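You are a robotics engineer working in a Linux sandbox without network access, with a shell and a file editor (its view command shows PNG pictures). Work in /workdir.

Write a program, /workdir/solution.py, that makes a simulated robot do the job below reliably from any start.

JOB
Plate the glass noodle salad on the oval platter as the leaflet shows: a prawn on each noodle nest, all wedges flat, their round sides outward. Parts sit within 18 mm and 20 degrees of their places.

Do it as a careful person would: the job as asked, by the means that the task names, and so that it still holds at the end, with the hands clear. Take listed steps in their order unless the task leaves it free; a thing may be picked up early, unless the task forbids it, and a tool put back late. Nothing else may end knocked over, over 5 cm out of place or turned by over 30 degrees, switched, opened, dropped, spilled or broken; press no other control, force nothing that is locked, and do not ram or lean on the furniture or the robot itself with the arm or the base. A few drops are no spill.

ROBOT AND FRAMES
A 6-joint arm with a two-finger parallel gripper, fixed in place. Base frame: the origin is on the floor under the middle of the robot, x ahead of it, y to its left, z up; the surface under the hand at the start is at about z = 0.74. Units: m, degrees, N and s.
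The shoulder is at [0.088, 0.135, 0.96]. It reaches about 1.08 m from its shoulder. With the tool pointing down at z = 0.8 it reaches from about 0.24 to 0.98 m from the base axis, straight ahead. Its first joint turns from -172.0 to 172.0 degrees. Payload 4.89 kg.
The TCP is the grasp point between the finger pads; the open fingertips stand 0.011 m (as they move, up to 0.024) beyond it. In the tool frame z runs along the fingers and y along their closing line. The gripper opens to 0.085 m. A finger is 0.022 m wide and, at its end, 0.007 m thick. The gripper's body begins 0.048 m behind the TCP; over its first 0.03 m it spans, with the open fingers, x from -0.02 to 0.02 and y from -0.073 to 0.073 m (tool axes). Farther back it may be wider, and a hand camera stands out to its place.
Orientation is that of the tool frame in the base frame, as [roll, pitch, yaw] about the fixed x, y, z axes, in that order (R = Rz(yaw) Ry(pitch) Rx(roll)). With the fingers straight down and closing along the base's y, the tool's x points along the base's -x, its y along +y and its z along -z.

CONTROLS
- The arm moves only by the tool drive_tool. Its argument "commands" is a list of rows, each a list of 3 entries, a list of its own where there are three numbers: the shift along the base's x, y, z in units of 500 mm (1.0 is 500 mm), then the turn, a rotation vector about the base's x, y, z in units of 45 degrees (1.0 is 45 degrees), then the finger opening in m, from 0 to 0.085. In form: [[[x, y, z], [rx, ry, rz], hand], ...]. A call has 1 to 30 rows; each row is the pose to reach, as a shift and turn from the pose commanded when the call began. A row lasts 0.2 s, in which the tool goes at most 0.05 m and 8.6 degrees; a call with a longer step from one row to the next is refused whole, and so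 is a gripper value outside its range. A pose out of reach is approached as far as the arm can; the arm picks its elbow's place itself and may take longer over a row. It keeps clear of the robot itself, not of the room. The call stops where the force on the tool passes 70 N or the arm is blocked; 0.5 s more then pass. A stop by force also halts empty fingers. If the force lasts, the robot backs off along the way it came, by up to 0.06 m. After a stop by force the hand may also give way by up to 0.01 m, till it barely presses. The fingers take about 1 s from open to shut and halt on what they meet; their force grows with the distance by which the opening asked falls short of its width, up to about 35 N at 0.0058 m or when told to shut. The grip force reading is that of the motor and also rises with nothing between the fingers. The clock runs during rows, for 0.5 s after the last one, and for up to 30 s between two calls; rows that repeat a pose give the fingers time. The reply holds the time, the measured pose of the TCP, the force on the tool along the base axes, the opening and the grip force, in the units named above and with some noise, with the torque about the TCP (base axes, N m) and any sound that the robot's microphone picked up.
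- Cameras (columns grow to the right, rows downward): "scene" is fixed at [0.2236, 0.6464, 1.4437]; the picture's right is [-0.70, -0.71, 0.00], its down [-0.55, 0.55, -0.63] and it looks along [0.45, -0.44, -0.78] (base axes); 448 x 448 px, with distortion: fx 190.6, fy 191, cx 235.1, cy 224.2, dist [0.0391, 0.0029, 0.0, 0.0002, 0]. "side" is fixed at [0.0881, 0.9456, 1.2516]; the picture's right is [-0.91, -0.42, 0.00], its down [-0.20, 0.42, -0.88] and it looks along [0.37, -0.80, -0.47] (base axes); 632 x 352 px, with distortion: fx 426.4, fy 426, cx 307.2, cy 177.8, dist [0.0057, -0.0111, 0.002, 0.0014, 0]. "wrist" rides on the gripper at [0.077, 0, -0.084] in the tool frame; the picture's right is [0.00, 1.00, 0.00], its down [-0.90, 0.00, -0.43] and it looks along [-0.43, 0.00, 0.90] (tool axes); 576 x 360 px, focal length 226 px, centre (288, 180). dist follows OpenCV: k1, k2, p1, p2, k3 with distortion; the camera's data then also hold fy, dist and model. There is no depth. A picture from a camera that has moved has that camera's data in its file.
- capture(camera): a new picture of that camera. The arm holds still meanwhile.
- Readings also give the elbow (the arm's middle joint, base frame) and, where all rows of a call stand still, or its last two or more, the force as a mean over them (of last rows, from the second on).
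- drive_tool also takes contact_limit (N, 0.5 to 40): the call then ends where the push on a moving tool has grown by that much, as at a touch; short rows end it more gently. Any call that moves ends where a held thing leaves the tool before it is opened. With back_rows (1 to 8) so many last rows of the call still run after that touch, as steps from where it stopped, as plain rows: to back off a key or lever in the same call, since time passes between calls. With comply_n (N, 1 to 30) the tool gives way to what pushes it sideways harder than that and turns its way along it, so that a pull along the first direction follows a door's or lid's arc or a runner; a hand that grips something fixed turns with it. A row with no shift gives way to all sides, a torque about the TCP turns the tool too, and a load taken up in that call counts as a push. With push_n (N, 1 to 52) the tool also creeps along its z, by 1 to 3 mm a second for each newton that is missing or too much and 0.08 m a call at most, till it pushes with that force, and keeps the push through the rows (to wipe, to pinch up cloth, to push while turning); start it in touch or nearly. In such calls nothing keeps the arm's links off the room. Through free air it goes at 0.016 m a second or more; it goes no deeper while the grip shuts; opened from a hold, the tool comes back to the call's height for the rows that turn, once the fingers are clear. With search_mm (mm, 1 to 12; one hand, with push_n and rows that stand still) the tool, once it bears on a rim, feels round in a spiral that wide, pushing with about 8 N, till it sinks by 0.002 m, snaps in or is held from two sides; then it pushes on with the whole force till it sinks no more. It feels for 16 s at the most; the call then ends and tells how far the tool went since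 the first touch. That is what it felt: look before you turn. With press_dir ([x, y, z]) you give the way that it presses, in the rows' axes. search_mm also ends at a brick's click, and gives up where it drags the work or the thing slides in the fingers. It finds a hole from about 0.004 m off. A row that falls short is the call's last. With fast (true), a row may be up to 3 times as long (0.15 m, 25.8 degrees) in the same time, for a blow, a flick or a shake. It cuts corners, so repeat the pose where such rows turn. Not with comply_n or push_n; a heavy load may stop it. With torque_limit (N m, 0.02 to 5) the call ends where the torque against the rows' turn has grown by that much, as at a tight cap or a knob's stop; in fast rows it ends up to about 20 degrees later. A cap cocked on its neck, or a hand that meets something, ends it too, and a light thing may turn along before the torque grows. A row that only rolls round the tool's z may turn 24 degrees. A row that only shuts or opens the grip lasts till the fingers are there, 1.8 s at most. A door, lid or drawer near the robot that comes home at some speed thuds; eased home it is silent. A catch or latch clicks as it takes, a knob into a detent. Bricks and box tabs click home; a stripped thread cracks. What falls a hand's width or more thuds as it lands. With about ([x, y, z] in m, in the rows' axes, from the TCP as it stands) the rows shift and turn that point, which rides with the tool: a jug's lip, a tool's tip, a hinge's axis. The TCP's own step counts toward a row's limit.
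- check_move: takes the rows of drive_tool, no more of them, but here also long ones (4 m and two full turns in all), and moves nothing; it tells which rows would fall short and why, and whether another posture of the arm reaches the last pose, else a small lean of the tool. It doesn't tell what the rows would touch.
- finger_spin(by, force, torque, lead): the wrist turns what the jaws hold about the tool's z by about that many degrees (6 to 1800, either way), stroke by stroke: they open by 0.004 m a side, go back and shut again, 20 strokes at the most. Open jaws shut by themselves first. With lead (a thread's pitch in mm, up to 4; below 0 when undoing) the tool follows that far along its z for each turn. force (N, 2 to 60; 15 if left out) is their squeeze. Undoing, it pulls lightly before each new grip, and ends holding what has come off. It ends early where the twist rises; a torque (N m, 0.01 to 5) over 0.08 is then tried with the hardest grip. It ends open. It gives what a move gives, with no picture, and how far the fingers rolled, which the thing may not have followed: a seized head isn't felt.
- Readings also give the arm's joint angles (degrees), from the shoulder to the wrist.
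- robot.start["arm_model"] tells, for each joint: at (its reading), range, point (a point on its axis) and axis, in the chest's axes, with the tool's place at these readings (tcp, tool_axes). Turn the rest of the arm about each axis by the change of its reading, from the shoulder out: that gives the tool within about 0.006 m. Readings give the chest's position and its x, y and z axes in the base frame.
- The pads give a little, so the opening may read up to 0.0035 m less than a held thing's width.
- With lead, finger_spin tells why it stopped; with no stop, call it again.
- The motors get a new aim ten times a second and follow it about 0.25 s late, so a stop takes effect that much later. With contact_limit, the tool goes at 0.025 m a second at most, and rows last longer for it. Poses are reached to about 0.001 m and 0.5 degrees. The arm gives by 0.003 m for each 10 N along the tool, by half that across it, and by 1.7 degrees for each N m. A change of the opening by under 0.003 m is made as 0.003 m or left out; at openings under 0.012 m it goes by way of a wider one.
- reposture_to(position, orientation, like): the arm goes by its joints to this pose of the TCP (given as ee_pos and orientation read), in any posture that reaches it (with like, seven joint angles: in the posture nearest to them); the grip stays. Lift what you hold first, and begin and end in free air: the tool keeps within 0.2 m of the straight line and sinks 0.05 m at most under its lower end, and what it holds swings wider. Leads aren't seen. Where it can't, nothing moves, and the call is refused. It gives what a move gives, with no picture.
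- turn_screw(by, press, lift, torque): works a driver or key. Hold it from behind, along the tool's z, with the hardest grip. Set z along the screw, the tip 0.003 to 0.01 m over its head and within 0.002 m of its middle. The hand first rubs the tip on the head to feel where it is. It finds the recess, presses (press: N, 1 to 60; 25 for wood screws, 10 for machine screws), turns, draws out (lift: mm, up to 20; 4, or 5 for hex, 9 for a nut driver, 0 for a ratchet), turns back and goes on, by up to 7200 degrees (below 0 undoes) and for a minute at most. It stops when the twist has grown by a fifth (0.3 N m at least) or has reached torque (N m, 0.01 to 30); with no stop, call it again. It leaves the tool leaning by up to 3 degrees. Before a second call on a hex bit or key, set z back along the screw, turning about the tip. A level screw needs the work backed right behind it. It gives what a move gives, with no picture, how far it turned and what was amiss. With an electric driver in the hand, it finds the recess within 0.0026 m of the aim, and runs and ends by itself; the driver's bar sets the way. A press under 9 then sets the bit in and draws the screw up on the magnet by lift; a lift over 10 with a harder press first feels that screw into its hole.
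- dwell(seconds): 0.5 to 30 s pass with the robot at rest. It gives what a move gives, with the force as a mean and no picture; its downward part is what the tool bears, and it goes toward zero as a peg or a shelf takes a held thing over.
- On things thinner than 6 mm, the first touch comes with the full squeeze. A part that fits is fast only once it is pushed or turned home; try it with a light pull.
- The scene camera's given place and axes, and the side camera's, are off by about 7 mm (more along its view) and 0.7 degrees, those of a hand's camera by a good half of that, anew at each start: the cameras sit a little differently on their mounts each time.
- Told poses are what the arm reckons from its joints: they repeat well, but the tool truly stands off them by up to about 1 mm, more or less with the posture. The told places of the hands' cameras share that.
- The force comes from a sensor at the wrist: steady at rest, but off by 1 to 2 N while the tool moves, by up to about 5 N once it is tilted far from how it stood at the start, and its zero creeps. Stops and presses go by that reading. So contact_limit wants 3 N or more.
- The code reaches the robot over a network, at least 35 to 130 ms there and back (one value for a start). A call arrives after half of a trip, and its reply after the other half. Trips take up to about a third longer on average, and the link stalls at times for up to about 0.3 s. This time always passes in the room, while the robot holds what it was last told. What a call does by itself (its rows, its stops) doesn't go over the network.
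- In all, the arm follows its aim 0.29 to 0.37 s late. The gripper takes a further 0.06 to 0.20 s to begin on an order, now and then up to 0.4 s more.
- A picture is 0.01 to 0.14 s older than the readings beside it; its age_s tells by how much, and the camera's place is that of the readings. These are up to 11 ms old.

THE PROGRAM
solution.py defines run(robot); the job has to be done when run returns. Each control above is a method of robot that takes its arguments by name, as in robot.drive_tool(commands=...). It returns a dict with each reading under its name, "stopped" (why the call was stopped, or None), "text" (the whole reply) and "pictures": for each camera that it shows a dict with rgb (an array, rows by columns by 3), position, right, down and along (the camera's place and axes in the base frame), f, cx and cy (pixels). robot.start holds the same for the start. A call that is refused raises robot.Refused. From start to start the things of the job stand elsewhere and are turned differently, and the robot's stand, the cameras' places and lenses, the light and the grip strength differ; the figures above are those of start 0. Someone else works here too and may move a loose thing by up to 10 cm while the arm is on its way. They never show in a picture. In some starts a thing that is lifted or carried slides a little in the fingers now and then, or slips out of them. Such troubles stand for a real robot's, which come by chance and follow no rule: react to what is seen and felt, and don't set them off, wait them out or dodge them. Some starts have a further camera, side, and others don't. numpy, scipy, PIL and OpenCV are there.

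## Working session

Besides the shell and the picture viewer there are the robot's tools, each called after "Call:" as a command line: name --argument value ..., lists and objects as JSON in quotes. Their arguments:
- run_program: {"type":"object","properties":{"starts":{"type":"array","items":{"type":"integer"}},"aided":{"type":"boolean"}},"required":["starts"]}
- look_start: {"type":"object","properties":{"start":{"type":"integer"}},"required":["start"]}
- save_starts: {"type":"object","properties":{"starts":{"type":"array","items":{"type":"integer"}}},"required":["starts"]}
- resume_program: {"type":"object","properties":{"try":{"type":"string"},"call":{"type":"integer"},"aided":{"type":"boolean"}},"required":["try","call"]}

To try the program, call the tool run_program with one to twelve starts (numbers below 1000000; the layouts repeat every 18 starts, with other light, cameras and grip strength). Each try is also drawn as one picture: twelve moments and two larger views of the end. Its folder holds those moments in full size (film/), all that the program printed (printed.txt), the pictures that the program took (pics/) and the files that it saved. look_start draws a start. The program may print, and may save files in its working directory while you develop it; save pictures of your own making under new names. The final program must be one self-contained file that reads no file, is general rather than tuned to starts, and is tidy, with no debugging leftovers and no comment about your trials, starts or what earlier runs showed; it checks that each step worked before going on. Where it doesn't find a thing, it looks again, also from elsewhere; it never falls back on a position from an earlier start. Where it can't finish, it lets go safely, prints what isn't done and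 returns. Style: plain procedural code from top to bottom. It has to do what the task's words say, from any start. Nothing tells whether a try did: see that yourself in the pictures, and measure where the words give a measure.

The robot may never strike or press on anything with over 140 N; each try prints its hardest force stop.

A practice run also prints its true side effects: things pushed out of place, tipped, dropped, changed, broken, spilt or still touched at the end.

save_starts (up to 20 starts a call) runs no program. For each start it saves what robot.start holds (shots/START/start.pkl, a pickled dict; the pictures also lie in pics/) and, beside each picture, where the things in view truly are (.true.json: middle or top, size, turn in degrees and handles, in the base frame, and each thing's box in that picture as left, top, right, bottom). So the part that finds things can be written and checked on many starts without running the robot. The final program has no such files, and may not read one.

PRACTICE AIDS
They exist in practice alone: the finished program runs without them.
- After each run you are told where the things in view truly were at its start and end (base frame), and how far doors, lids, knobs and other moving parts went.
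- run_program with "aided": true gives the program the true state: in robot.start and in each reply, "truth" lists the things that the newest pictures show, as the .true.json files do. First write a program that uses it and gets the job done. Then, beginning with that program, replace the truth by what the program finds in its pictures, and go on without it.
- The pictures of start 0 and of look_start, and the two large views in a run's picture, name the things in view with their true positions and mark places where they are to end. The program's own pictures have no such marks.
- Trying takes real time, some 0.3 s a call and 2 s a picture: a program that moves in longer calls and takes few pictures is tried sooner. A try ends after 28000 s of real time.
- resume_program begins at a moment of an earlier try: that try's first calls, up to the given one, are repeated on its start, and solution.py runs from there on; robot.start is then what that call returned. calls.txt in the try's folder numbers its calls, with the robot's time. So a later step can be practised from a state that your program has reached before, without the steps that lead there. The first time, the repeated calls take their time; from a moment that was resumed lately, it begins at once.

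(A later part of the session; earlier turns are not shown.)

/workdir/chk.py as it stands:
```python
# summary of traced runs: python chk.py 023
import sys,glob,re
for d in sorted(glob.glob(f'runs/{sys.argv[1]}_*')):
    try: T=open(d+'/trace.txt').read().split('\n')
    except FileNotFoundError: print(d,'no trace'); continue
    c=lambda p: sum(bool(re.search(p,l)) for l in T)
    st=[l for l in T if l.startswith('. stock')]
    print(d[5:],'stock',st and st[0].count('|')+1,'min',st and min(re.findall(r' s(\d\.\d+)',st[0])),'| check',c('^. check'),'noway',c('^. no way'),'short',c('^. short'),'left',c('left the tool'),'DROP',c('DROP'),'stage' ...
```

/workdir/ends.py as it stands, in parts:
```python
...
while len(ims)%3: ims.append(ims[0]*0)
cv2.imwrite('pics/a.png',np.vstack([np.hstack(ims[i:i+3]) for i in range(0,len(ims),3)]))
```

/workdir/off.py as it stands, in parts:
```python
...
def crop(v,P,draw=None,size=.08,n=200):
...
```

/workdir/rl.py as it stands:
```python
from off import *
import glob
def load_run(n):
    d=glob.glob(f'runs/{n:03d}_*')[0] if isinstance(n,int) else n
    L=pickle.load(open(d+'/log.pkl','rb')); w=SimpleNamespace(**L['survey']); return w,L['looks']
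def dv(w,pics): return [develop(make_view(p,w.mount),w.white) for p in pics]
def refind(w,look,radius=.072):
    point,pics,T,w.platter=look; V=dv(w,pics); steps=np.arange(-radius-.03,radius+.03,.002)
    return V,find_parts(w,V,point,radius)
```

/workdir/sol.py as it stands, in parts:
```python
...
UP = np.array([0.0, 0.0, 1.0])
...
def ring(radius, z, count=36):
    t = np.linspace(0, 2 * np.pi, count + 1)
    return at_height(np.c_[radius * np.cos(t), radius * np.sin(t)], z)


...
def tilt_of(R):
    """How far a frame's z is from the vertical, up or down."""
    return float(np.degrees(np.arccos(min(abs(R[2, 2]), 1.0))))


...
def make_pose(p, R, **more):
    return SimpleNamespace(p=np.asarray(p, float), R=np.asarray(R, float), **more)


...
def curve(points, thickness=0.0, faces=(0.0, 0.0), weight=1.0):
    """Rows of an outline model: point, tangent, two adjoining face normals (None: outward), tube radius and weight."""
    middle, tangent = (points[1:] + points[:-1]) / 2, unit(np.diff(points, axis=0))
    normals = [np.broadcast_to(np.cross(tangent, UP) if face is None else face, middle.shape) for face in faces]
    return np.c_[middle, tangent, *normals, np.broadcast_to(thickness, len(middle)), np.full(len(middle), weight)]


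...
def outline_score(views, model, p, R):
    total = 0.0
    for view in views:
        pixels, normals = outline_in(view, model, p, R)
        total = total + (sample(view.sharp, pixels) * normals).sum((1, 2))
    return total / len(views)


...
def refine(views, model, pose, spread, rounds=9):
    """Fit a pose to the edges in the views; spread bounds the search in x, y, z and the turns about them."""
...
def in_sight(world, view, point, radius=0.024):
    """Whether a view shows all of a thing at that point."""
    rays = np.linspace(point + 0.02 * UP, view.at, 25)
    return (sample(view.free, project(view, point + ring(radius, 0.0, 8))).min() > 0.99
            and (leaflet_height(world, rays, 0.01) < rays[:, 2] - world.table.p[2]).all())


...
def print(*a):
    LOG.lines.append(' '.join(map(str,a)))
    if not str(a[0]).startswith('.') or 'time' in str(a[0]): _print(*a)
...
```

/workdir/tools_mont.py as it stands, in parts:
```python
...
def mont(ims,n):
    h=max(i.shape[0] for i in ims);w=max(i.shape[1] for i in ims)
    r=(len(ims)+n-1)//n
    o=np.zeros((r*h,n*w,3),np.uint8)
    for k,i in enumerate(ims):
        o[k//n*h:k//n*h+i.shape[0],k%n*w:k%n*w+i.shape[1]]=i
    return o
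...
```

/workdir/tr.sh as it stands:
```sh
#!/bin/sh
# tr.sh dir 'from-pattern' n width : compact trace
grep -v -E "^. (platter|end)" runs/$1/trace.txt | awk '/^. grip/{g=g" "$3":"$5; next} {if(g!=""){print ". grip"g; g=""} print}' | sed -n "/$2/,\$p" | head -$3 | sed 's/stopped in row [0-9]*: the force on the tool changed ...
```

Call:
run_program --starts '[234,235,236,237,238,239,240,241,242,243,244,245]'

```text
start 234: the program ran to its end; ended at 943 s after 875 calls; force stops 0; side effects: none; picture: runs/033_start234/film.png
truly, at the start (base frame, m): oval platter middle [0.522, 0.136, 0.751], turned -90.0 degrees; glass noodle nest middle [0.342, 0.039, 0.753], turned 121.0 degrees; prawn middle [0.631, -0.082, 0.757], turned 17.0 degrees; glass noodle nest middle [0.459, -0.114, 0.763], turned 34.0 degrees; prawn middle [0.534, -0.199, 0.757], turned -6.0 degrees; glass noodle nest middle [0.687, -0.32, 0.753], turned -42.0 degrees; prawn middle [0.323, -0.123, 0.752], turned 87.0 degrees; tomato wedge middle [0.338, 0.253, 0.746], turned -136.0 degrees; onion wedge middle [0.381, 0.513, 0.756], turned -24.0 degrees; tomato wedge middle [0.472, 0.383, 0.756], turned 117.0 degrees; onion wedge middle [0.452, 0.47, 0.756], turned -90.0 degrees; tomato wedge middle [0.528, 0.38, 0.756], turned -73.0 degrees; onion wedge middle [0.531, 0.445, 0.756], turned -34.0 degrees; tomato wedge middle [0.341, 0.16, 0.746], turned 120.0 degrees; onion wedge middle [0.317, 0.492, 0.746], turned 104.0 degrees; lime wedge middle [0.528, -0.282, 0.756], turned -103.0 degrees
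truly, at the end (base frame, m): oval platter middle [0.522, 0.136, 0.751], turned -90.0 degrees; glass noodle nest middle [0.524, 0.193, 0.759], turned 122.0 degrees; prawn middle [0.523, 0.077, 0.779], turned -10.0 degrees; glass noodle nest middle [0.523, 0.135, 0.759], turned 79.0 degrees; prawn middle [0.525, 0.194, 0.779], turned -90.0 degrees; glass noodle nest middle [0.523, 0.077, 0.759], turned -12.0 degrees; prawn middle [0.521, 0.136, 0.779], turned -50.0 degrees; tomato wedge middle [0.467, 0.214, 0.752], turned 90.0 degrees; onion wedge middle [0.583, 0.109, 0.752], turned -90.0 degrees; tomato wedge middle [0.463, 0.11, 0.752], turned 90.0 degrees; onion wedge middle [0.583, 0.161, 0.752], turned -90.0 degrees; tomato wedge middle [0.467, 0.056, 0.752], turned 90.0 degrees; onion wedge middle [0.579, 0.214, 0.752], turned -90.0 degrees; tomato wedge middle [0.463, 0.163, 0.752], turned 90.0 degrees; onion wedge middle [0.579, 0.056, 0.752], turned -90.0 degrees; lime wedge middle [0.5, 0.017, 0.752], turned -180.0 degrees
. time 942.9 real 1059

start 235: the program ran to its end; ended at 1018 s after 866 calls; force stops 0; side effects: none; picture: runs/033_start235/film.png
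truly, at the start (base frame, m): oval platter middle [0.36, 0.506, 0.751], turned -43.0 degrees; glass noodle nest middle [0.554, 0.39, 0.763], turned -47.0 degrees; prawn middle [0.294, 0.239, 0.747], turned 81.0 degrees; glass noodle nest middle [0.486, 0.305, 0.763], turned -148.0 degrees; prawn middle [0.511, 0.232, 0.757], turned -125.0 degrees; glass noodle nest middle [0.594, 0.079, 0.753], turned -139.0 degrees; prawn middle [0.734, 0.191, 0.747], turned 23.0 degrees; tomato wedge middle [0.148, 0.43, 0.746], turned -45.0 degrees; onion wedge middle [-0.007, 0.652, 0.756], turned -32.0 degrees; tomato wedge middle [0.092, 0.624, 0.756], turned -62.0 degrees; onion wedge middle [0.074, 0.675, 0.756], turned 45.0 degrees; tomato wedge middle [0.146, 0.678, 0.756], turned -28.0 degrees; onion wedge middle [0.078, 0.731, 0.756], turned -145.0 degrees; tomato wedge middle [-0.086, 0.754, 0.746], turned -60.0 degrees; onion wedge middle [0.049, 0.848, 0.746], turned 49.0 degrees; lime wedge middle [0.601, 0.198, 0.756], turned -62.0 degrees
truly, at the end (base frame, m): oval platter middle [0.36, 0.506, 0.751], turned -43.0 degrees; glass noodle nest middle [0.319, 0.548, 0.759], turned -45.0 degrees; prawn middle [0.403, 0.468, 0.779], turned 36.0 degrees; glass noodle nest middle [0.361, 0.507, 0.759], turned -178.0 degrees; prawn middle [0.36, 0.508, 0.779], turned -4.0 degrees; glass noodle nest middle [0.403, 0.467, 0.759], turned -137.0 degrees; prawn middle [0.319, 0.549, 0.779], turned -44.0 degrees; tomato wedge middle [0.264, 0.521, 0.752], turned 136.0 degrees; onion wedge middle [0.421, 0.532, 0.752], turned -44.0 degrees; tomato wedge middle [0.299, 0.481, 0.752], turned 137.0 degrees; onion wedge middle [0.342, 0.602, 0.752], turned -44.0 degrees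; tomato wedge middle [0.378, 0.413, 0.752], turned 136.0 degrees; onion wedge middle [0.382, 0.568, 0.752], turned -43.0 degrees; tomato wedge middle [0.337, 0.447, 0.752], turned 136.0 degrees; onion wedge middle [0.455, 0.494, 0.752], turned -44.0 degrees; lime wedge middle [0.43, 0.41, 0.752], turned -134.0 degrees
Looking for another tomato.
. time 1018.1 real 1111

start 236: the program ran to its end; ended at 1504 s after 1306 calls; force stops 0; side effects: none; picture: runs/033_start236/film.png
truly, at the start (base frame, m): oval platter middle [0.516, 0.084, 0.751], turned -86.0 degrees; glass noodle nest middle [0.338, -0.145, 0.763], turned -146.0 degrees; prawn middle [0.574, -0.176, 0.757], turned 122.0 degrees; glass noodle nest middle [0.456, -0.196, 0.763], turned -64.0 degrees; prawn middle [0.524, -0.272, 0.757], turned 116.0 degrees; glass noodle nest middle [0.691, -0.312, 0.753], turned -162.0 degrees; prawn middle [0.657, -0.144, 0.752], turned 90.0 degrees; tomato wedge middle [0.332, 0.064, 0.746], turned 145.0 degrees; onion wedge middle [0.39, 0.461, 0.756], turned 35.0 degrees; tomato wedge middle [0.452, 0.33, 0.756], turned -107.0 degrees; onion wedge middle [0.441, 0.39, 0.756], turned 29.0 degrees; tomato wedge middle [0.537, 0.357, 0.756], turned 43.0 degrees; onion wedge middle [0.528, 0.42, 0.756], turned -107.0 degrees; tomato wedge middle [0.758, 0.439, 0.746], turned 116.0 degrees; onion wedge middle [0.6, 0.462, 0.756], turned -173.0 degrees; lime wedge middle [0.481, -0.345, 0.756], turned 113.0 degrees
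truly, at the end (base frame, m): oval platter middle [0.516, 0.084, 0.751], turned -86.0 degrees; glass noodle nest middle [0.511, 0.143, 0.759], turned -154.0 degrees; prawn middle [0.521, 0.028, 0.779], turned -6.0 degrees; glass noodle nest middle [0.517, 0.085, 0.759], turned -74.0 degrees; prawn middle [0.513, 0.144, 0.779], turned -87.0 degrees; glass noodle nest middle [0.523, 0.026, 0.759], turned -158.0 degrees; prawn middle [0.516, 0.087, 0.779], turned -41.0 degrees; tomato wedge middle [0.455, 0.158, 0.752], turned 94.0 degrees; onion wedge middle [0.577, 0.012, 0.752], turned -86.0 degrees; tomato wedge middle [0.455, 0.108, 0.752], turned 94.0 degrees; onion wedge middle [0.567, 0.167, 0.752], turned -86.0 degrees; tomato wedge middle [0.458, 0.054, 0.752], turned 94.0 degrees; onion wedge middle [0.575, 0.114, 0.752], turned -86.0 degrees; tomato wedge middle [0.466, 0.003, 0.752], turned 94.0 degrees; onion wedge middle [0.578, 0.063, 0.752], turned -86.0 degrees; lime wedge middle [0.547, -0.031, 0.752], turned -176.0 degrees
The bowl did not get to its place.
Looking for another bowl.
Looking for another bowl.
. time 1503.6 real 1711
Not done: the bowl at x = -0.115 m, y = 0.0 m on the platter.

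start 237: the program ran to its end; ended at 991 s after 785 calls; force stops 0; side effects: none; picture: runs/033_start237/film.png
truly, at the start (base frame, m): oval platter middle [0.46, 0.026, 0.751], turned -16.0 degrees; glass noodle nest middle [0.39, -0.18, 0.763], turned -90.0 degrees; prawn middle [0.353, -0.27, 0.757], turned 124.0 degrees; glass noodle nest middle [0.507, -0.195, 0.763], turned 69.0 degrees; prawn middle [0.485, -0.26, 0.757], turned -90.0 degrees; glass noodle nest middle [0.613, -0.202, 0.763], turned -138.0 degrees; prawn middle [0.387, -0.415, 0.747], turned -130.0 degrees; tomato wedge middle [0.598, 0.248, 0.746], turned -163.0 degrees; onion wedge middle [0.349, 0.442, 0.756], turned -55.0 degrees; tomato wedge middle [0.452, 0.33, 0.756], turned -107.0 degrees; onion wedge middle [0.468, 0.388, 0.756], turned -169.0 degrees; tomato wedge middle [0.528, 0.33, 0.756], turned -73.0 degrees; onion wedge middle [0.534, 0.403, 0.756], turned 14.0 degrees; tomato wedge middle [0.604, 0.442, 0.756], turned 109.0 degrees; onion wedge middle [0.435, 0.235, 0.746], turned 75.0 degrees; lime wedge middle [0.473, -0.329, 0.756], turned -119.0 degrees
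truly, at the end (base frame, m): oval platter middle [0.46, 0.026, 0.751], turned -16.0 degrees; glass noodle nest middle [0.404, 0.044, 0.759], turned -91.0 degrees; prawn middle [0.459, 0.028, 0.779], turned 24.0 degrees; glass noodle nest middle [0.46, 0.028, 0.759], turned 66.0 degrees; prawn middle [0.515, 0.014, 0.779], turned 64.0 degrees; glass noodle nest middle [0.516, 0.011, 0.759], turned -140.0 degrees; prawn middle [0.405, 0.044, 0.779], turned -18.0 degrees; tomato wedge middle [0.369, -0.004, 0.752], turned 164.0 degrees; onion wedge middle [0.55, 0.059, 0.752], turned -16.0 degrees; tomato wedge middle [0.417, -0.023, 0.752], turned 164.0 degrees; onion wedge middle [0.452, 0.092, 0.752], turned -16.0 degrees; tomato wedge middle [0.467, -0.037, 0.752], turned 164.0 degrees; onion wedge middle [0.501, 0.078, 0.752], turned -16.0 degrees; tomato wedge middle [0.52, -0.049, 0.752], turned 164.0 degrees; onion wedge middle [0.399, 0.102, 0.752], turned -16.0 degrees; lime wedge middle [0.579, 0.015, 0.752], turned -106.0 degrees
. time 991.3 real 1074

start 238: the program ran to its end; ended at 940 s after 786 calls; force stops 0; side effects: none; picture: runs/033_start238/film.png
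truly, at the start (base frame, m): oval platter middle [0.413, 0.453, 0.751], turned -42.0 degrees; glass noodle nest middle [0.341, 0.256, 0.753], turned 8.0 degrees; prawn middle [0.499, 0.076, 0.747], turned 98.0 degrees; glass noodle nest middle [0.601, 0.288, 0.763], turned -35.0 degrees; prawn middle [0.633, 0.194, 0.757], turned -45.0 degrees; glass noodle nest middle [0.805, 0.267, 0.76], turned -143.0 degrees; prawn middle [0.645, 0.023, 0.747], turned -77.0 degrees; tomato wedge middle [0.278, 0.322, 0.746], turned -170.0 degrees; onion wedge middle [0.052, 0.618, 0.756], turned 35.0 degrees; tomato wedge middle [0.192, 0.588, 0.756], turned -62.0 degrees; onion wedge middle [0.129, 0.652, 0.756], turned -45.0 degrees; tomato wedge middle [0.246, 0.642, 0.756], turned -28.0 degrees; onion wedge middle [0.195, 0.672, 0.756], turned 54.0 degrees; tomato wedge middle [0.468, 0.626, 0.746], turned 116.0 degrees; onion wedge middle [0.418, 0.671, 0.746], turned -8.0 degrees; lime wedge middle [0.707, 0.163, 0.756], turned -62.0 degrees
truly, at the end (base frame, m): oval platter middle [0.413, 0.453, 0.751], turned -42.0 degrees; glass noodle nest middle [0.371, 0.492, 0.759], turned 12.0 degrees; prawn middle [0.413, 0.455, 0.779], turned -2.0 degrees; glass noodle nest middle [0.412, 0.454, 0.759], turned -77.0 degrees; prawn middle [0.458, 0.417, 0.779], turned 38.0 degrees; glass noodle nest middle [0.458, 0.415, 0.759], turned -140.0 degrees; prawn middle [0.372, 0.494, 0.779], turned -44.0 degrees; tomato wedge middle [0.318, 0.465, 0.752], turned 138.0 degrees; onion wedge middle [0.509, 0.444, 0.752], turned -42.0 degrees; tomato wedge middle [0.354, 0.427, 0.752], turned 138.0 degrees; onion wedge middle [0.473, 0.481, 0.752], turned -42.0 degrees; tomato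 wedge middle [0.435, 0.359, 0.752], turned 138.0 degrees; onion wedge middle [0.434, 0.516, 0.752], turned -42.0 degrees; tomato wedge middle [0.393, 0.391, 0.752], turned 138.0 degrees; onion wedge middle [0.393, 0.549, 0.752], turned -42.0 degrees; lime wedge middle [0.516, 0.391, 0.752], turned -132.0 degrees
. time 939.9 real 980

start 239: the program ran to its end; ended at 963 s after 803 calls; force stops 0; side effects: none; picture: runs/033_start239/film.png
truly, at the start (base frame, m): oval platter middle [0.549, 0.031, 0.751], turned -88.0 degrees; glass noodle nest middle [0.361, -0.235, 0.763], turned -15.0 degrees; prawn middle [0.347, -0.385, 0.757], turned -122.0 degrees; glass noodle nest middle [0.49, -0.23, 0.763], turned -107.0 degrees; prawn middle [0.532, -0.316, 0.757], turned 3.0 degrees; glass noodle nest middle [0.623, -0.212, 0.763], turned 92.0 degrees; prawn middle [0.367, -0.105, 0.747], turned -39.0 degrees; tomato wedge middle [0.377, 0.106, 0.746], turned 92.0 degrees; onion wedge middle [0.359, 0.394, 0.756], turned -42.0 degrees; tomato wedge middle [0.452, 0.28, 0.756], turned -107.0 degrees; onion wedge middle [0.452, 0.37, 0.756], turned -90.0 degrees; tomato wedge middle [0.528, 0.28, 0.756], turned -73.0 degrees; onion wedge middle [0.499, 0.351, 0.756], turned -172.0 degrees; tomato wedge middle [0.601, 0.312, 0.756], turned 10.0 degrees; onion wedge middle [0.629, 0.484, 0.746], turned -157.0 degrees; lime wedge middle [0.515, -0.385, 0.756], turned -107.0 degrees
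truly, at the end (base frame, m): oval platter middle [0.549, 0.031, 0.751], turned -88.0 degrees; glass noodle nest middle [0.55, -0.028, 0.759], turned -14.0 degrees; prawn middle [0.545, 0.089, 0.779], turned -89.0 degrees; glass noodle nest middle [0.548, 0.03, 0.759], turned -149.0 degrees; prawn middle [0.548, 0.029, 0.779], turned -48.0 degrees; glass noodle nest middle [0.547, 0.088, 0.759], turned 94.0 degrees; prawn middle [0.55, -0.027, 0.779], turned -9.0 degrees; tomato wedge middle [0.489, 0.106, 0.752], turned 92.0 degrees; onion wedge middle [0.608, 0.005, 0.752], turned -88.0 degrees; tomato wedge middle [0.487, 0.055, 0.752], turned 92.0 degrees; onion wedge middle [0.606, 0.059, 0.752], turned -88.0 degrees; tomato wedge middle [0.488, 0.003, 0.752], turned 92.0 degrees; onion wedge middle [0.6, 0.112, 0.752], turned -88.0 degrees; tomato wedge middle [0.494, -0.048, 0.752], turned 92.0 degrees; onion wedge middle [0.606, -0.044, 0.752], turned -88.0 degrees; lime wedge middle [0.574, -0.087, 0.752], turned -178.0 degrees
The bowl is not where it seemed to be.
. time 963.2 real 1073

start 240: the program ran to its end; ended at 997 s after 891 calls; force stops 0; side effects: none; picture: runs/033_start240/film.png
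truly, at the start (base frame, m): oval platter middle [0.498, 0.105, 0.751], turned -174.0 degrees; glass noodle nest middle [0.508, -0.376, 0.753], turned 18.0 degrees; prawn middle [0.35, -0.082, 0.753], turned 155.0 degrees; glass noodle nest middle [0.49, -0.13, 0.763], turned -107.0 degrees; prawn middle [0.455, -0.225, 0.757], turned -89.0 degrees; glass noodle nest middle [0.672, -0.219, 0.753], turned 93.0 degrees; prawn middle [0.381, -0.195, 0.757], turned -32.0 degrees; tomato wedge middle [0.417, 0.286, 0.746], turned -86.0 degrees; onion wedge middle [0.395, 0.503, 0.756], turned -76.0 degrees; tomato wedge middle [0.452, 0.38, 0.756], turned -107.0 degrees; onion wedge middle [0.452, 0.47, 0.756], turned -90.0 degrees; tomato wedge middle [0.528, 0.38, 0.756], turned -73.0 degrees; onion wedge middle [0.505, 0.438, 0.756], turned 175.0 degrees; tomato wedge middle [0.634, 0.527, 0.754], turned -116.0 degrees; onion wedge middle [0.661, 0.453, 0.753], turned 161.0 degrees; lime wedge middle [0.515, -0.285, 0.756], turned -107.0 degrees
truly, at the end (base frame, m): oval platter middle [0.498, 0.105, 0.751], turned -174.0 degrees; glass noodle nest middle [0.44, 0.1, 0.759], turned 24.0 degrees; prawn middle [0.44, 0.101, 0.779], turned -94.0 degrees; glass noodle nest middle [0.556, 0.112, 0.759], turned -100.0 degrees; prawn middle [0.556, 0.112, 0.779], turned -174.0 degrees; glass noodle nest middle [0.5, 0.106, 0.759], turned 99.0 degrees; prawn middle [0.499, 0.105, 0.779], turned -135.0 degrees; tomato wedge middle [0.571, 0.17, 0.752], turned 6.0 degrees; onion wedge middle [0.424, 0.043, 0.752], turned -174.0 degrees; tomato wedge middle [0.466, 0.164, 0.752], turned 6.0 degrees; onion wedge middle [0.477, 0.044, 0.752], turned -174.0 degrees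; tomato wedge middle [0.519, 0.169, 0.752], turned 6.0 degrees; onion wedge middle [0.581, 0.058, 0.752], turned -174.0 degrees; tomato wedge middle [0.415, 0.154, 0.752], turned 6.0 degrees; onion wedge middle [0.53, 0.049, 0.752], turned -174.0 degrees; lime wedge middle [0.382, 0.074, 0.752], turned 96.0 degrees
The tomato did not come up.
. time 997.1 real 1108

start 241: the program ran to its end; ended at 999 s after 825 calls; force stops 0; side effects: none; picture: runs/033_start241/film.png
truly, at the start (base frame, m): oval platter middle [0.57, 0.126, 0.751], turned -94.0 degrees; glass noodle nest middle [0.656, -0.273, 0.763], turned -118.0 degrees; prawn middle [0.375, -0.031, 0.747], turned 98.0 degrees; glass noodle nest middle [0.54, -0.13, 0.763], turned -107.0 degrees; prawn middle [0.493, -0.215, 0.757], turned -67.0 degrees; glass noodle nest middle [0.664, -0.102, 0.763], turned 164.0 degrees; prawn middle [0.664, -0.352, 0.747], turned -82.0 degrees; tomato wedge middle [0.373, 0.442, 0.751], turned -77.0 degrees; onion wedge middle [0.432, 0.491, 0.756], turned 96.0 degrees; tomato wedge middle [0.513, 0.394, 0.756], turned -154.0 degrees; onion wedge middle [0.504, 0.465, 0.756], turned -88.0 degrees; tomato wedge middle [0.582, 0.377, 0.756], turned -71.0 degrees; onion wedge middle [0.58, 0.467, 0.756], turned -105.0 degrees; tomato wedge middle [0.382, 0.197, 0.746], turned -102.0 degrees; onion wedge middle [0.684, 0.448, 0.756], turned 122.0 degrees; lime wedge middle [0.565, -0.285, 0.756], turned -107.0 degrees
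truly, at the end (base frame, m): oval platter middle [0.57, 0.126, 0.751], turned -94.0 degrees; glass noodle nest middle [0.566, 0.068, 0.759], turned -121.0 degrees; prawn middle [0.565, 0.071, 0.779], turned -15.0 degrees; glass noodle nest middle [0.571, 0.127, 0.759], turned -65.0 degrees; prawn middle [0.572, 0.126, 0.779], turned -54.0 degrees; glass noodle nest middle [0.576, 0.184, 0.759], turned 161.0 degrees; prawn middle [0.576, 0.184, 0.779], turned -95.0 degrees; tomato wedge middle [0.509, 0.053, 0.752], turned 86.0 degrees; onion wedge middle [0.621, 0.046, 0.752], turned -94.0 degrees; tomato wedge middle [0.508, 0.105, 0.752], turned 87.0 degrees; onion wedge middle [0.628, 0.096, 0.752], turned -94.0 degrees; tomato wedge middle [0.512, 0.158, 0.752], turned 86.0 degrees; onion wedge middle [0.631, 0.147, 0.752], turned -94.0 degrees; tomato wedge middle [0.519, 0.209, 0.752], turned 86.0 degrees; onion wedge middle [0.631, 0.202, 0.752], turned -94.0 degrees; lime wedge middle [0.584, 0.008, 0.752], turned 176.0 degrees
The tomato did not come up.
. time 998.6 real 1101

start 242: the program ran to its end; ended at 1001 s after 848 calls; force stops 0; side effects: none; picture: runs/033_start242/film.png
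truly, at the start (base frame, m): oval platter middle [0.545, 0.116, 0.751], turned -91.0 degrees; glass noodle nest middle [0.32, 0.156, 0.753], turned 58.0 degrees; prawn middle [0.465, -0.339, 0.747], turned 77.0 degrees; glass noodle nest middle [0.49, -0.13, 0.763], turned -107.0 degrees; prawn middle [0.485, -0.21, 0.757], turned -90.0 degrees; glass noodle nest middle [0.361, -0.134, 0.763], turned 100.0 degrees; prawn middle [0.674, -0.219, 0.747], turned 6.0 degrees; tomato wedge middle [0.655, 0.497, 0.754], turned 7.0 degrees; onion wedge middle [0.389, 0.504, 0.756], turned -143.0 degrees; tomato wedge middle [0.452, 0.38, 0.756], turned -107.0 degrees; onion wedge middle [0.452, 0.47, 0.756], turned -90.0 degrees; tomato wedge middle [0.528, 0.38, 0.756], turned -73.0 degrees; onion wedge middle [0.501, 0.47, 0.756], turned -137.0 degrees; tomato wedge middle [0.496, 0.594, 0.746], turned 168.0 degrees; onion wedge middle [0.722, 0.481, 0.746], turned -120.0 degrees; lime wedge middle [0.484, -0.29, 0.756], turned -7.0 degrees
truly, at the end (base frame, m): oval platter middle [0.545, 0.116, 0.751], turned -91.0 degrees; glass noodle nest middle [0.546, 0.174, 0.759], turned 57.0 degrees; prawn middle [0.545, 0.175, 0.779], turned -91.0 degrees; glass noodle nest middle [0.545, 0.116, 0.759], turned -62.0 degrees; prawn middle [0.543, 0.06, 0.779], turned -11.0 degrees; glass noodle nest middle [0.544, 0.059, 0.759], turned 99.0 degrees; prawn middle [0.545, 0.116, 0.779], turned -53.0 degrees; tomato wedge middle [0.483, 0.093, 0.752], turned 89.0 degrees; onion wedge middle [0.599, 0.037, 0.752], turned -91.0 degrees; tomato wedge middle [0.485, 0.144, 0.752], turned 89.0 degrees; onion wedge middle [0.604, 0.089, 0.752], turned -91.0 degrees; tomato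 wedge middle [0.489, 0.195, 0.752], turned 89.0 degrees; onion wedge middle [0.602, 0.193, 0.752], turned -91.0 degrees; tomato wedge middle [0.487, 0.038, 0.752], turned 89.0 degrees; onion wedge middle [0.605, 0.142, 0.752], turned -91.0 degrees; lime wedge middle [0.562, -0.002, 0.752], turned 179.0 degrees
The lime is not where it seemed to be.
. time 1000.7 real 1119

start 243: the program ran to its end; ended at 998 s after 815 calls; force stops 0; side effects: none; picture: runs/033_start243/film.png
truly, at the start (base frame, m): oval platter middle [0.373, 0.39, 0.751], turned -45.0 degrees; glass noodle nest middle [0.411, 0.127, 0.763], turned -126.0 degrees; prawn middle [0.689, 0.042, 0.747], turned 135.0 degrees; glass noodle nest middle [0.509, 0.184, 0.763], turned -62.0 degrees; prawn middle [0.569, 0.141, 0.757], turned -112.0 degrees; glass noodle nest middle [0.612, 0.239, 0.763], turned -83.0 degrees; prawn middle [0.535, -0.033, 0.757], turned -37.0 degrees; tomato wedge middle [0.125, 0.354, 0.746], turned -66.0 degrees; onion wedge middle [0.035, 0.517, 0.756], turned 176.0 degrees; tomato wedge middle [0.121, 0.518, 0.756], turned -62.0 degrees; onion wedge middle [0.058, 0.581, 0.756], turned -45.0 degrees; tomato wedge middle [0.175, 0.571, 0.756], turned -28.0 degrees; onion wedge middle [0.112, 0.635, 0.756], turned -62.0 degrees; tomato wedge middle [0.305, 0.637, 0.746], turned -73.0 degrees; onion wedge middle [0.009, 0.677, 0.746], turned 152.0 degrees; lime wedge middle [0.636, 0.092, 0.756], turned -62.0 degrees
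truly, at the end (base frame, m): oval platter middle [0.373, 0.39, 0.751], turned -45.0 degrees; glass noodle nest middle [0.376, 0.389, 0.759], turned -170.0 degrees; prawn middle [0.333, 0.429, 0.779], turned -43.0 degrees; glass noodle nest middle [0.333, 0.431, 0.759], turned -61.0 degrees; prawn middle [0.412, 0.348, 0.779], turned 36.0 degrees; glass noodle nest middle [0.414, 0.349, 0.759], turned -97.0 degrees; prawn middle [0.374, 0.389, 0.779], turned -6.0 degrees; tomato wedge middle [0.278, 0.403, 0.752], turned 135.0 degrees; onion wedge middle [0.433, 0.414, 0.752], turned -45.0 degrees; tomato wedge middle [0.312, 0.365, 0.752], turned 135.0 degrees; onion wedge middle [0.395, 0.451, 0.752], turned -44.0 degrees; tomato wedge middle [0.349, 0.327, 0.752], turned 135.0 degrees; onion wedge middle [0.356, 0.484, 0.752], turned -45.0 degrees; tomato wedge middle [0.389, 0.295, 0.752], turned 136.0 degrees; onion wedge middle [0.467, 0.375, 0.752], turned -44.0 degrees; lime wedge middle [0.442, 0.291, 0.752], turned -135.0 degrees
The tomato did not come up.
. time 998.0 real 1068

start 244: the program ran to its end; ended at 1024 s after 844 calls; force stops 0; side effects: none; picture: runs/033_start244/film.png
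truly, at the start (base frame, m): oval platter middle [0.356, 0.611, 0.751], turned -50.0 degrees; glass noodle nest middle [0.547, 0.175, 0.763], turned -98.0 degrees; prawn middle [0.658, 0.196, 0.747], turned -117.0 degrees; glass noodle nest middle [0.509, 0.396, 0.763], turned -62.0 degrees; prawn middle [0.562, 0.336, 0.757], turned -45.0 degrees; glass noodle nest middle [0.351, 0.358, 0.753], turned -140.0 degrees; prawn middle [0.627, 0.452, 0.757], turned 111.0 degrees; tomato wedge middle [0.017, 0.957, 0.746], turned 26.0 degrees; onion wedge middle [-0.012, 0.684, 0.754], turned 9.0 degrees; tomato wedge middle [0.121, 0.73, 0.756], turned -62.0 degrees; onion wedge middle [0.058, 0.793, 0.756], turned -45.0 degrees; tomato wedge middle [0.175, 0.783, 0.756], turned -28.0 degrees; onion wedge middle [0.101, 0.819, 0.756], turned 48.0 degrees; tomato wedge middle [-0.089, 0.805, 0.746], turned 60.0 degrees; onion wedge middle [0.106, 0.992, 0.746], turned -79.0 degrees; lime wedge middle [0.636, 0.304, 0.756], turned -62.0 degrees
truly, at the end (base frame, m): oval platter middle [0.356, 0.611, 0.751], turned -50.0 degrees; glass noodle nest middle [0.394, 0.565, 0.759], turned -103.0 degrees; prawn middle [0.32, 0.656, 0.779], turned -50.0 degrees; glass noodle nest middle [0.356, 0.611, 0.759], turned -65.0 degrees; prawn middle [0.357, 0.613, 0.779], turned -10.0 degrees; glass noodle nest middle [0.32, 0.657, 0.759], turned -145.0 degrees; prawn middle [0.393, 0.567, 0.779], turned 30.0 degrees; tomato wedge middle [0.364, 0.516, 0.752], turned 130.0 degrees; onion wedge middle [0.418, 0.632, 0.752], turned -50.0 degrees; tomato wedge middle [0.262, 0.636, 0.752], turned 130.0 degrees; onion wedge middle [0.386, 0.67, 0.752], turned -49.0 degrees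; tomato wedge middle [0.293, 0.594, 0.752], turned 131.0 degrees; onion wedge middle [0.347, 0.708, 0.752], turned -50.0 degrees; tomato wedge middle [0.328, 0.553, 0.752], turned 130.0 degrees; onion wedge middle [0.45, 0.589, 0.752], turned -50.0 degrees; lime wedge middle [0.449, 0.536, 0.752], turned -140.0 degrees
The nest is not where it seemed to be.
. time 1024.0 real 1115

start 245: the program ran to its end; ended at 1029 s after 902 calls; force stops 0; side effects: none; picture: runs/033_start245/film.png
truly, at the start (base frame, m): oval platter middle [0.407, 0.532, 0.751], turned -43.0 degrees; glass noodle nest middle [0.507, 0.149, 0.758], turned 144.0 degrees; prawn middle [0.776, 0.214, 0.747], turned -79.0 degrees; glass noodle nest middle [0.583, 0.309, 0.763], turned -36.0 degrees; prawn middle [0.633, 0.265, 0.757], turned -45.0 degrees; glass noodle nest middle [0.697, 0.396, 0.763], turned 67.0 degrees; prawn middle [0.678, 0.18, 0.757], turned 62.0 degrees; tomato wedge middle [0.488, 0.692, 0.746], turned -49.0 degrees; onion wedge middle [0.056, 0.7, 0.756], turned -92.0 degrees; tomato wedge middle [0.192, 0.659, 0.756], turned -62.0 degrees; onion wedge middle [0.129, 0.723, 0.756], turned -45.0 degrees; tomato wedge middle [0.246, 0.713, 0.756], turned -28.0 degrees; onion wedge middle [0.182, 0.776, 0.756], turned -62.0 degrees; tomato wedge middle [0.106, 0.887, 0.746], turned 166.0 degrees; onion wedge middle [0.41, 0.928, 0.746], turned 21.0 degrees; lime wedge middle [0.623, 0.207, 0.756], turned 130.0 degrees
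truly, at the end (base frame, m): oval platter middle [0.407, 0.532, 0.751], turned -43.0 degrees; glass noodle nest middle [0.449, 0.492, 0.759], turned 145.0 degrees; prawn middle [0.366, 0.573, 0.779], turned -44.0 degrees; glass noodle nest middle [0.366, 0.572, 0.759], turned -35.0 degrees; prawn middle [0.449, 0.493, 0.779], turned 36.0 degrees; glass noodle nest middle [0.409, 0.532, 0.759], turned 53.0 degrees; prawn middle [0.408, 0.532, 0.779], turned -4.0 degrees; tomato wedge middle [0.384, 0.471, 0.752], turned 137.0 degrees; onion wedge middle [0.502, 0.52, 0.752], turned -43.0 degrees; tomato wedge middle [0.312, 0.544, 0.752], turned 137.0 degrees; onion wedge middle [0.429, 0.593, 0.752], turned -43.0 degrees; tomato wedge middle [0.346, 0.507, 0.752], turned 137.0 degrees; onion wedge middle [0.389, 0.626, 0.752], turned -43.0 degrees; tomato wedge middle [0.426, 0.436, 0.752], turned 137.0 degrees; onion wedge middle [0.467, 0.56, 0.752], turned -43.0 degrees; lime wedge middle [0.508, 0.468, 0.752], turned -133.0 degrees
The nest did not come up.
The nest did not come up.
. time 1028.8 real 1133
```

```bash
cd /workdir && ./tr.sh 033_start236 "step ('bowl'" 22 330; python3 chk.py 033
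```

```text
. step ('bowl', -0.115, 0.0, 0) 1 820.9
. look32 bowl[395, -333, 762] y0 t0 s1.77
. plan bowl c1.3 width 0.0500 entry 0.0630 lean 0 rel [-0.0, 0.0, 0.016] goal [0.5081, 0.1998, 0.7585] 
. down None [0.2852, -0.2836, -0.2667] [-0.3, 0.1, 1.2]
. grip 0.047:[19.5]
. held bowl None f19.8 []
. way [[408, -149, 88], [-187, -108, 88], [-115, 0, 88]]
. short stopped in row 24: the held thing left the tool; the commanded pose is now the measured one [0.4409, 0.2384, 0.8341] [-0.5, -0.2, 0.1] 0.048 1.2 857.2 [-0.0002, -0.0003, -0.0004] [14.7, 10.7, 0.0, 129.6, 140.2, 90.1, -90.3] []
. way [[-158, -64, 88], [-115, 0, 88]]
. held bowl 0.34 f0.0 []
. placed [-0.6, -0.4, -0.4128] None [-0.2, 0.0, 0.6] 0.1
The bowl did not get to its place.
. look33 prawn[513, 145, 779] y-87 t0 s1.68 | tomato[455, 159, 752] y94 t0 s1.67 | onion[567, 169, 752] y-84 t0 s1.52 | prawn[476, 114, 779] y-40 t0 s0.77
. look34 prawn[508, 90, 753] y-29 t0 s0.81 | tomato[455, 109, 752] y93 t0 s1.54 | prawn[516, 88, 779] y-42 t0 s1.82 | prawn[513, 145, 779] y-87 t0 s1.89 | lime[440, 130, 752] y46 t0 s0.75 | tomato[455, 159, 752] y94 t0 s1.36 | tomato[459, 55, 752] y94 t0 s1.71
. look35 tomato[466, 4, 752] y95 t0 s1.64 | tomato[458, 55, 752] y94 t0 s1.45 | prawn[521, 29, 779] y-4 t0 s1.67 | lime[504, -33, 752] y-177 t0 s1.84 | nest[516, 84, 759] y0 t0 s1.20 | prawn[516, 88, 779] y-42 t0 s1.48 | tomato[455, 110, 752] y94 t0 s1.60
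. look36 lime[504, -34, 752] y-176 t0 s1.60 | tomato[466, 4, 752] y93 t0 s1.42 | lime[547, -31, 752] y-175 t0 s1.59
. look37 
. look38 
. look39 
. step ('bowl', -0.115, 0.0, 0) 2 897.4
Looking for another bowl.
. look40 prawn[513, 145, 779] y-84 t0 s1.57 | prawn[513, 140, 753] y-27 t0 s0.80 | tomato[456, 160, 752] y95 t0 s1.57 | onion[568, 168, 752] y-86 t0 s1.62 | prawn[516, 88, 779] y-41 t0 s1.64
033_start234 stock 17 min 0.84 | check 65 noway 0 short 2 left 0 DROP 0 stage 0 drag 0 search 0 notup 0 notthere 0 moved 0 NOT DONE 0 ['. time 942.9 real 1059']
033_start235 stock 16 min 1.04 | check 43 noway 1 short 1 left 0 DROP 0 stage 0 drag 0 search 1 notup 0 notthere 0 moved 0 NOT DONE 0 ['. time 1018.1 real 1111']
033_start236 stock 17 min 1.12 | check 14 noway 0 short 2 left 1 DROP 0 stage 0 drag 0 search 2 notup 0 notthere 1 moved 0 NOT DONE 1 ['. time 1503.6 real 1711']
033_start237 stock 17 min 1.26 | check 0 noway 0 short 2 left 0 DROP 0 stage 0 drag 0 search 0 notup 0 notthere 0 moved 0 NOT DONE 0 ['. time 991.3 real 1074']
033_start238 stock 17 min 0.91 | check 0 noway 0 short 1 left 0 DROP 0 stage 0 drag 0 search 0 notup 0 notthere 0 moved 0 NOT DONE 0 ['. time 939.9 real 980']
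033_start239 stock 17 min 1.07 | check 0 noway 0 short 1 left 0 DROP 0 stage 0 drag 0 search 0 notup 0 notthere 0 moved 1 NOT DONE 0 ['. time 963.2 real 1073']
033_start240 stock 17 min 1.11 | check 37 noway 0 short 1 left 0 DROP 0 stage 0 drag 0 search 0 notup 1 notthere 0 moved 0 NOT DONE 0 ['. time 997.1 real 1108']
033_start241 stock 17 min 1.06 | check 0 noway 0 short 2 left 0 DROP 0 stage 0 drag 0 search 0 notup 1 notthere 0 moved 0 NOT DONE 0 ['. time 998.6 real 1101']
033_start242 stock 17 min 1.08 | check 0 noway 0 short 2 left 0 DROP 0 stage 0 drag 0 search 0 notup 0 notthere 0 moved 1 NOT DONE 0 ['. time 1000.7 real 1119']
033_start243 stock 17 min 1.10 | check 0 noway 0 short 2 left 0 DROP 0 stage 0 drag 0 search 0 notup 1 notthere 0 moved 0 NOT DONE 0 ['. time 998.0 real 1068']
033_start244 stock 17 min 0.96 | check 0 noway 0 short 1 left 0 DROP 0 stage 0 drag 0 search 0 notup 0 notthere 0 moved 1 NOT DONE 0 ['. time 1024.0 real 1115']
033_start245 stock 17 min 1.15 | check 0 noway 0 short 2 left 0 DROP 0 stage 0 drag 0 search 0 notup 2 notthere 0 moved 0 NOT DONE 0 ['. time 1028.8 real 1133']
```

View /workdir/runs/033_start236/film.png

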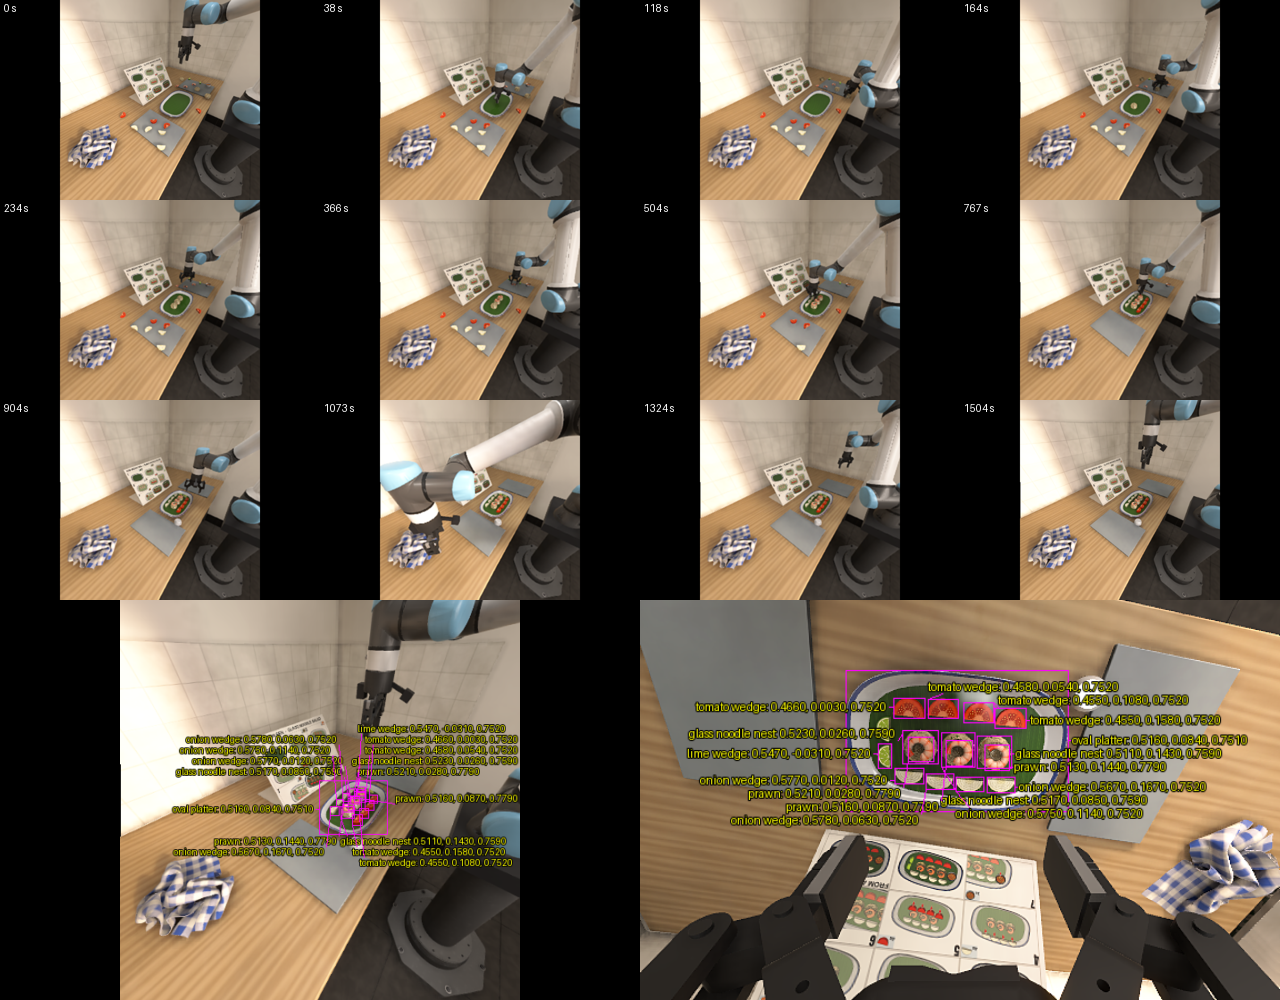

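```bash
cd /workdir && export OMP_NUM_THREADS=1 OPENBLAS_NUM_THREADS=1; cat > t59.py <<'EOF'
from rl import *
w,L=load_run('runs/033_start236')
P=np.array([.42,.28,.752]); rows=[]
for i,(pt,pics,T,pl) in enumerate(L):
    if i<33: continue
    for k,v in enumerate(dv(w,pics)):
        if in_sight(w,v,P): rows.append((np.linalg.norm(v.at-P),i,k,v))
rows.sort(key=lambda r:r[0]); ims=[]
for d,i,k,v in rows[:12]:
    im=crop(v,P,None,.14,250); cv2.putText(im,f'{i}.{k} {d:.2f}',(3,14),0,.45,(0,0,255)); ims.append(im)
cv2.imwrite('pics/a.png',mont(ims,6))
EOF
python3 t59.py
```

```text
(no output)
```

View /workdir/pics/a.png

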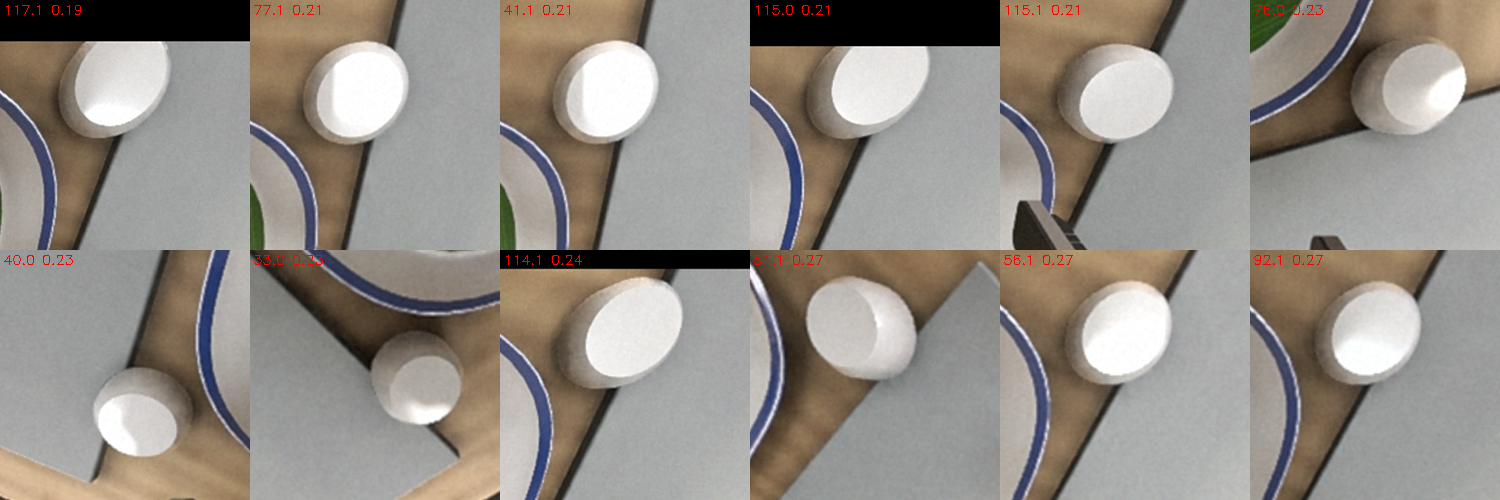

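```bash
cd /workdir && export OMP_NUM_THREADS=1 OPENBLAS_NUM_THREADS=1; cat > t60.py <<'EOF'
from rl import *
w,L=load_run('runs/033_start236')
P=np.array([.42,.28,.752]); rows=[]
for i,(pt,pics,T,pl) in enumerate(L):
    if i<33: continue
    for k,v in enumerate(dv(w,pics)):
        if in_sight(w,v,P): rows.append((np.linalg.norm(v.at-P),i,k,v))
rows.sort(key=lambda r:r[0]); V=[r[3] for r in rows[:24]]
def ringfit(r0,z0,faces):
    best=None
    for x in np.arange(.41,.44,.004):
      for y in np.arange(.265,.295,.004):
        s=outline_score(V[:12],curve(ring(r0,0.),faces=faces),np.array([[x,y,z0]]),np.eye(3)[None])[0]
        if best is None or s>best[0]: best=(s,x,y)
    out=[]
    for r in np.arange(r0-.003,r0+.0031,.0005):
        f=refine(V,curve(ring(r,0.),faces=faces),make_pose([best[1],best[2],z0],np.eye(3)),[.001,.001,.002,3,3,0],12)
        out.append((f.score,r,f))
    s,r,f=max(out,key=lambda o:o[0]); print(round(s,2),r,np.round(f.p,4),round(tilt_of(f.R),1)); return r,f
r1,f1=ringfit(.018,.764,(UP,UP)); r2,f2=ringfit(.025,.741,(None,None))
ims=[]
for v in V[1:13]:
    im=crop(v,f1.p-.012*UP,(np.concatenate([curve(ring(r1,0.),faces=(UP,UP)),curve(ring(.025,-.024),faces=(UP,UP))]),f1),.09,250); ims.append(im)
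cv2.imwrite('pics/a.png',mont(ims,6))
EOF
python3 t60.py; cat exp/tumble.py exp/drops.py
```

```text
0.36 0.021000000000000005 [0.4035 0.2618 0.7667] 7.7
0.39 0.022000000000000002 [0.4082 0.2666 0.7405] 22.3

# ---- dev only: tumble some parts on purpose, then plate nests and prawns
def tumble(world, part, turns):
    global righting_turns
    inspect(world, part.p); hunt(world, part.kind, [part.p], .2); part = min(known(world, part.kind, part.p, 9), key=lambda q: apart(q.p, part.p))
    keep = righting_turns; righting_turns = lambda part: turns
    plan = plan_move(world, part, staging_goals(world, part, True)); righting_turns = keep
    trace_plan(part, plan)
    if plan and pick_up(world, plan):
        deliver(world, plan, None); trace('TUMBLED', str([(t['name'], t['tilt']) for t in world.state['truth'] if t['tilt'] > 30]))
        return (known(world, part.kind, plan.goal.p, .05) + [None])[0]
_plate = plate
def plate(world):
    global RECIPE
    flat = lambda k: sorted([p for p in world.parts if p.kind == k and tilt_of(p.R) < 3], key=lambda p: abs(np.hypot(*p.p[:2]) - .6))
    a, b = flat('nest')[:2]
    tumble(world, a, [turn(ax, 91) for ax in COMPASS[::2]])
    b = tumble(world, b, [turn(ax, 88) for ax in COMPASS[::2]])
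    tumble(world, flat('prawn')[0], [turn(ax, 104) for ax in COMPASS[::2]])
    RECIPE = RECIPE[:6]
    _plate(world)

# ---- dev only: let go of a part on the way now and then, to try the recovery
_rows=rows_to; RNG=None
def rows_to(world,poses):
    global RNG
    import sys
    RNG=RNG or np.random.default_rng(int(abs(world.mount[0])*1e7)) if hasattr(world,'mount') else None
    rows=_rows(world,poses)
    if sys._getframe(1).f_code.co_name=='drive' and world.held is not None and len(rows)>4 and apart(poses[0].p,poses[-1].p)>.1 and not hasattr(world.held,'dropped') and RNG.random()<DROP_RATE:
        k=int(RNG.integers(1,len(rows))); world.held.dropped=True; trace('DROP',world.held.part.kind,poses[k].p,local(world.platter,poses[k].p))
        for r in rows[max(k-2,0):k+1]: r[2]+=.008
        rows.append(rows[-1][:2]+[float(world.gap)])
    return rows
DROP_RATE = .15/workdir/sol.py:307: RuntimeWarning: invalid value encountered in divide
  return pixels, normals * (weights / weights.sum(-1, keepdims=True))[..., None]
```

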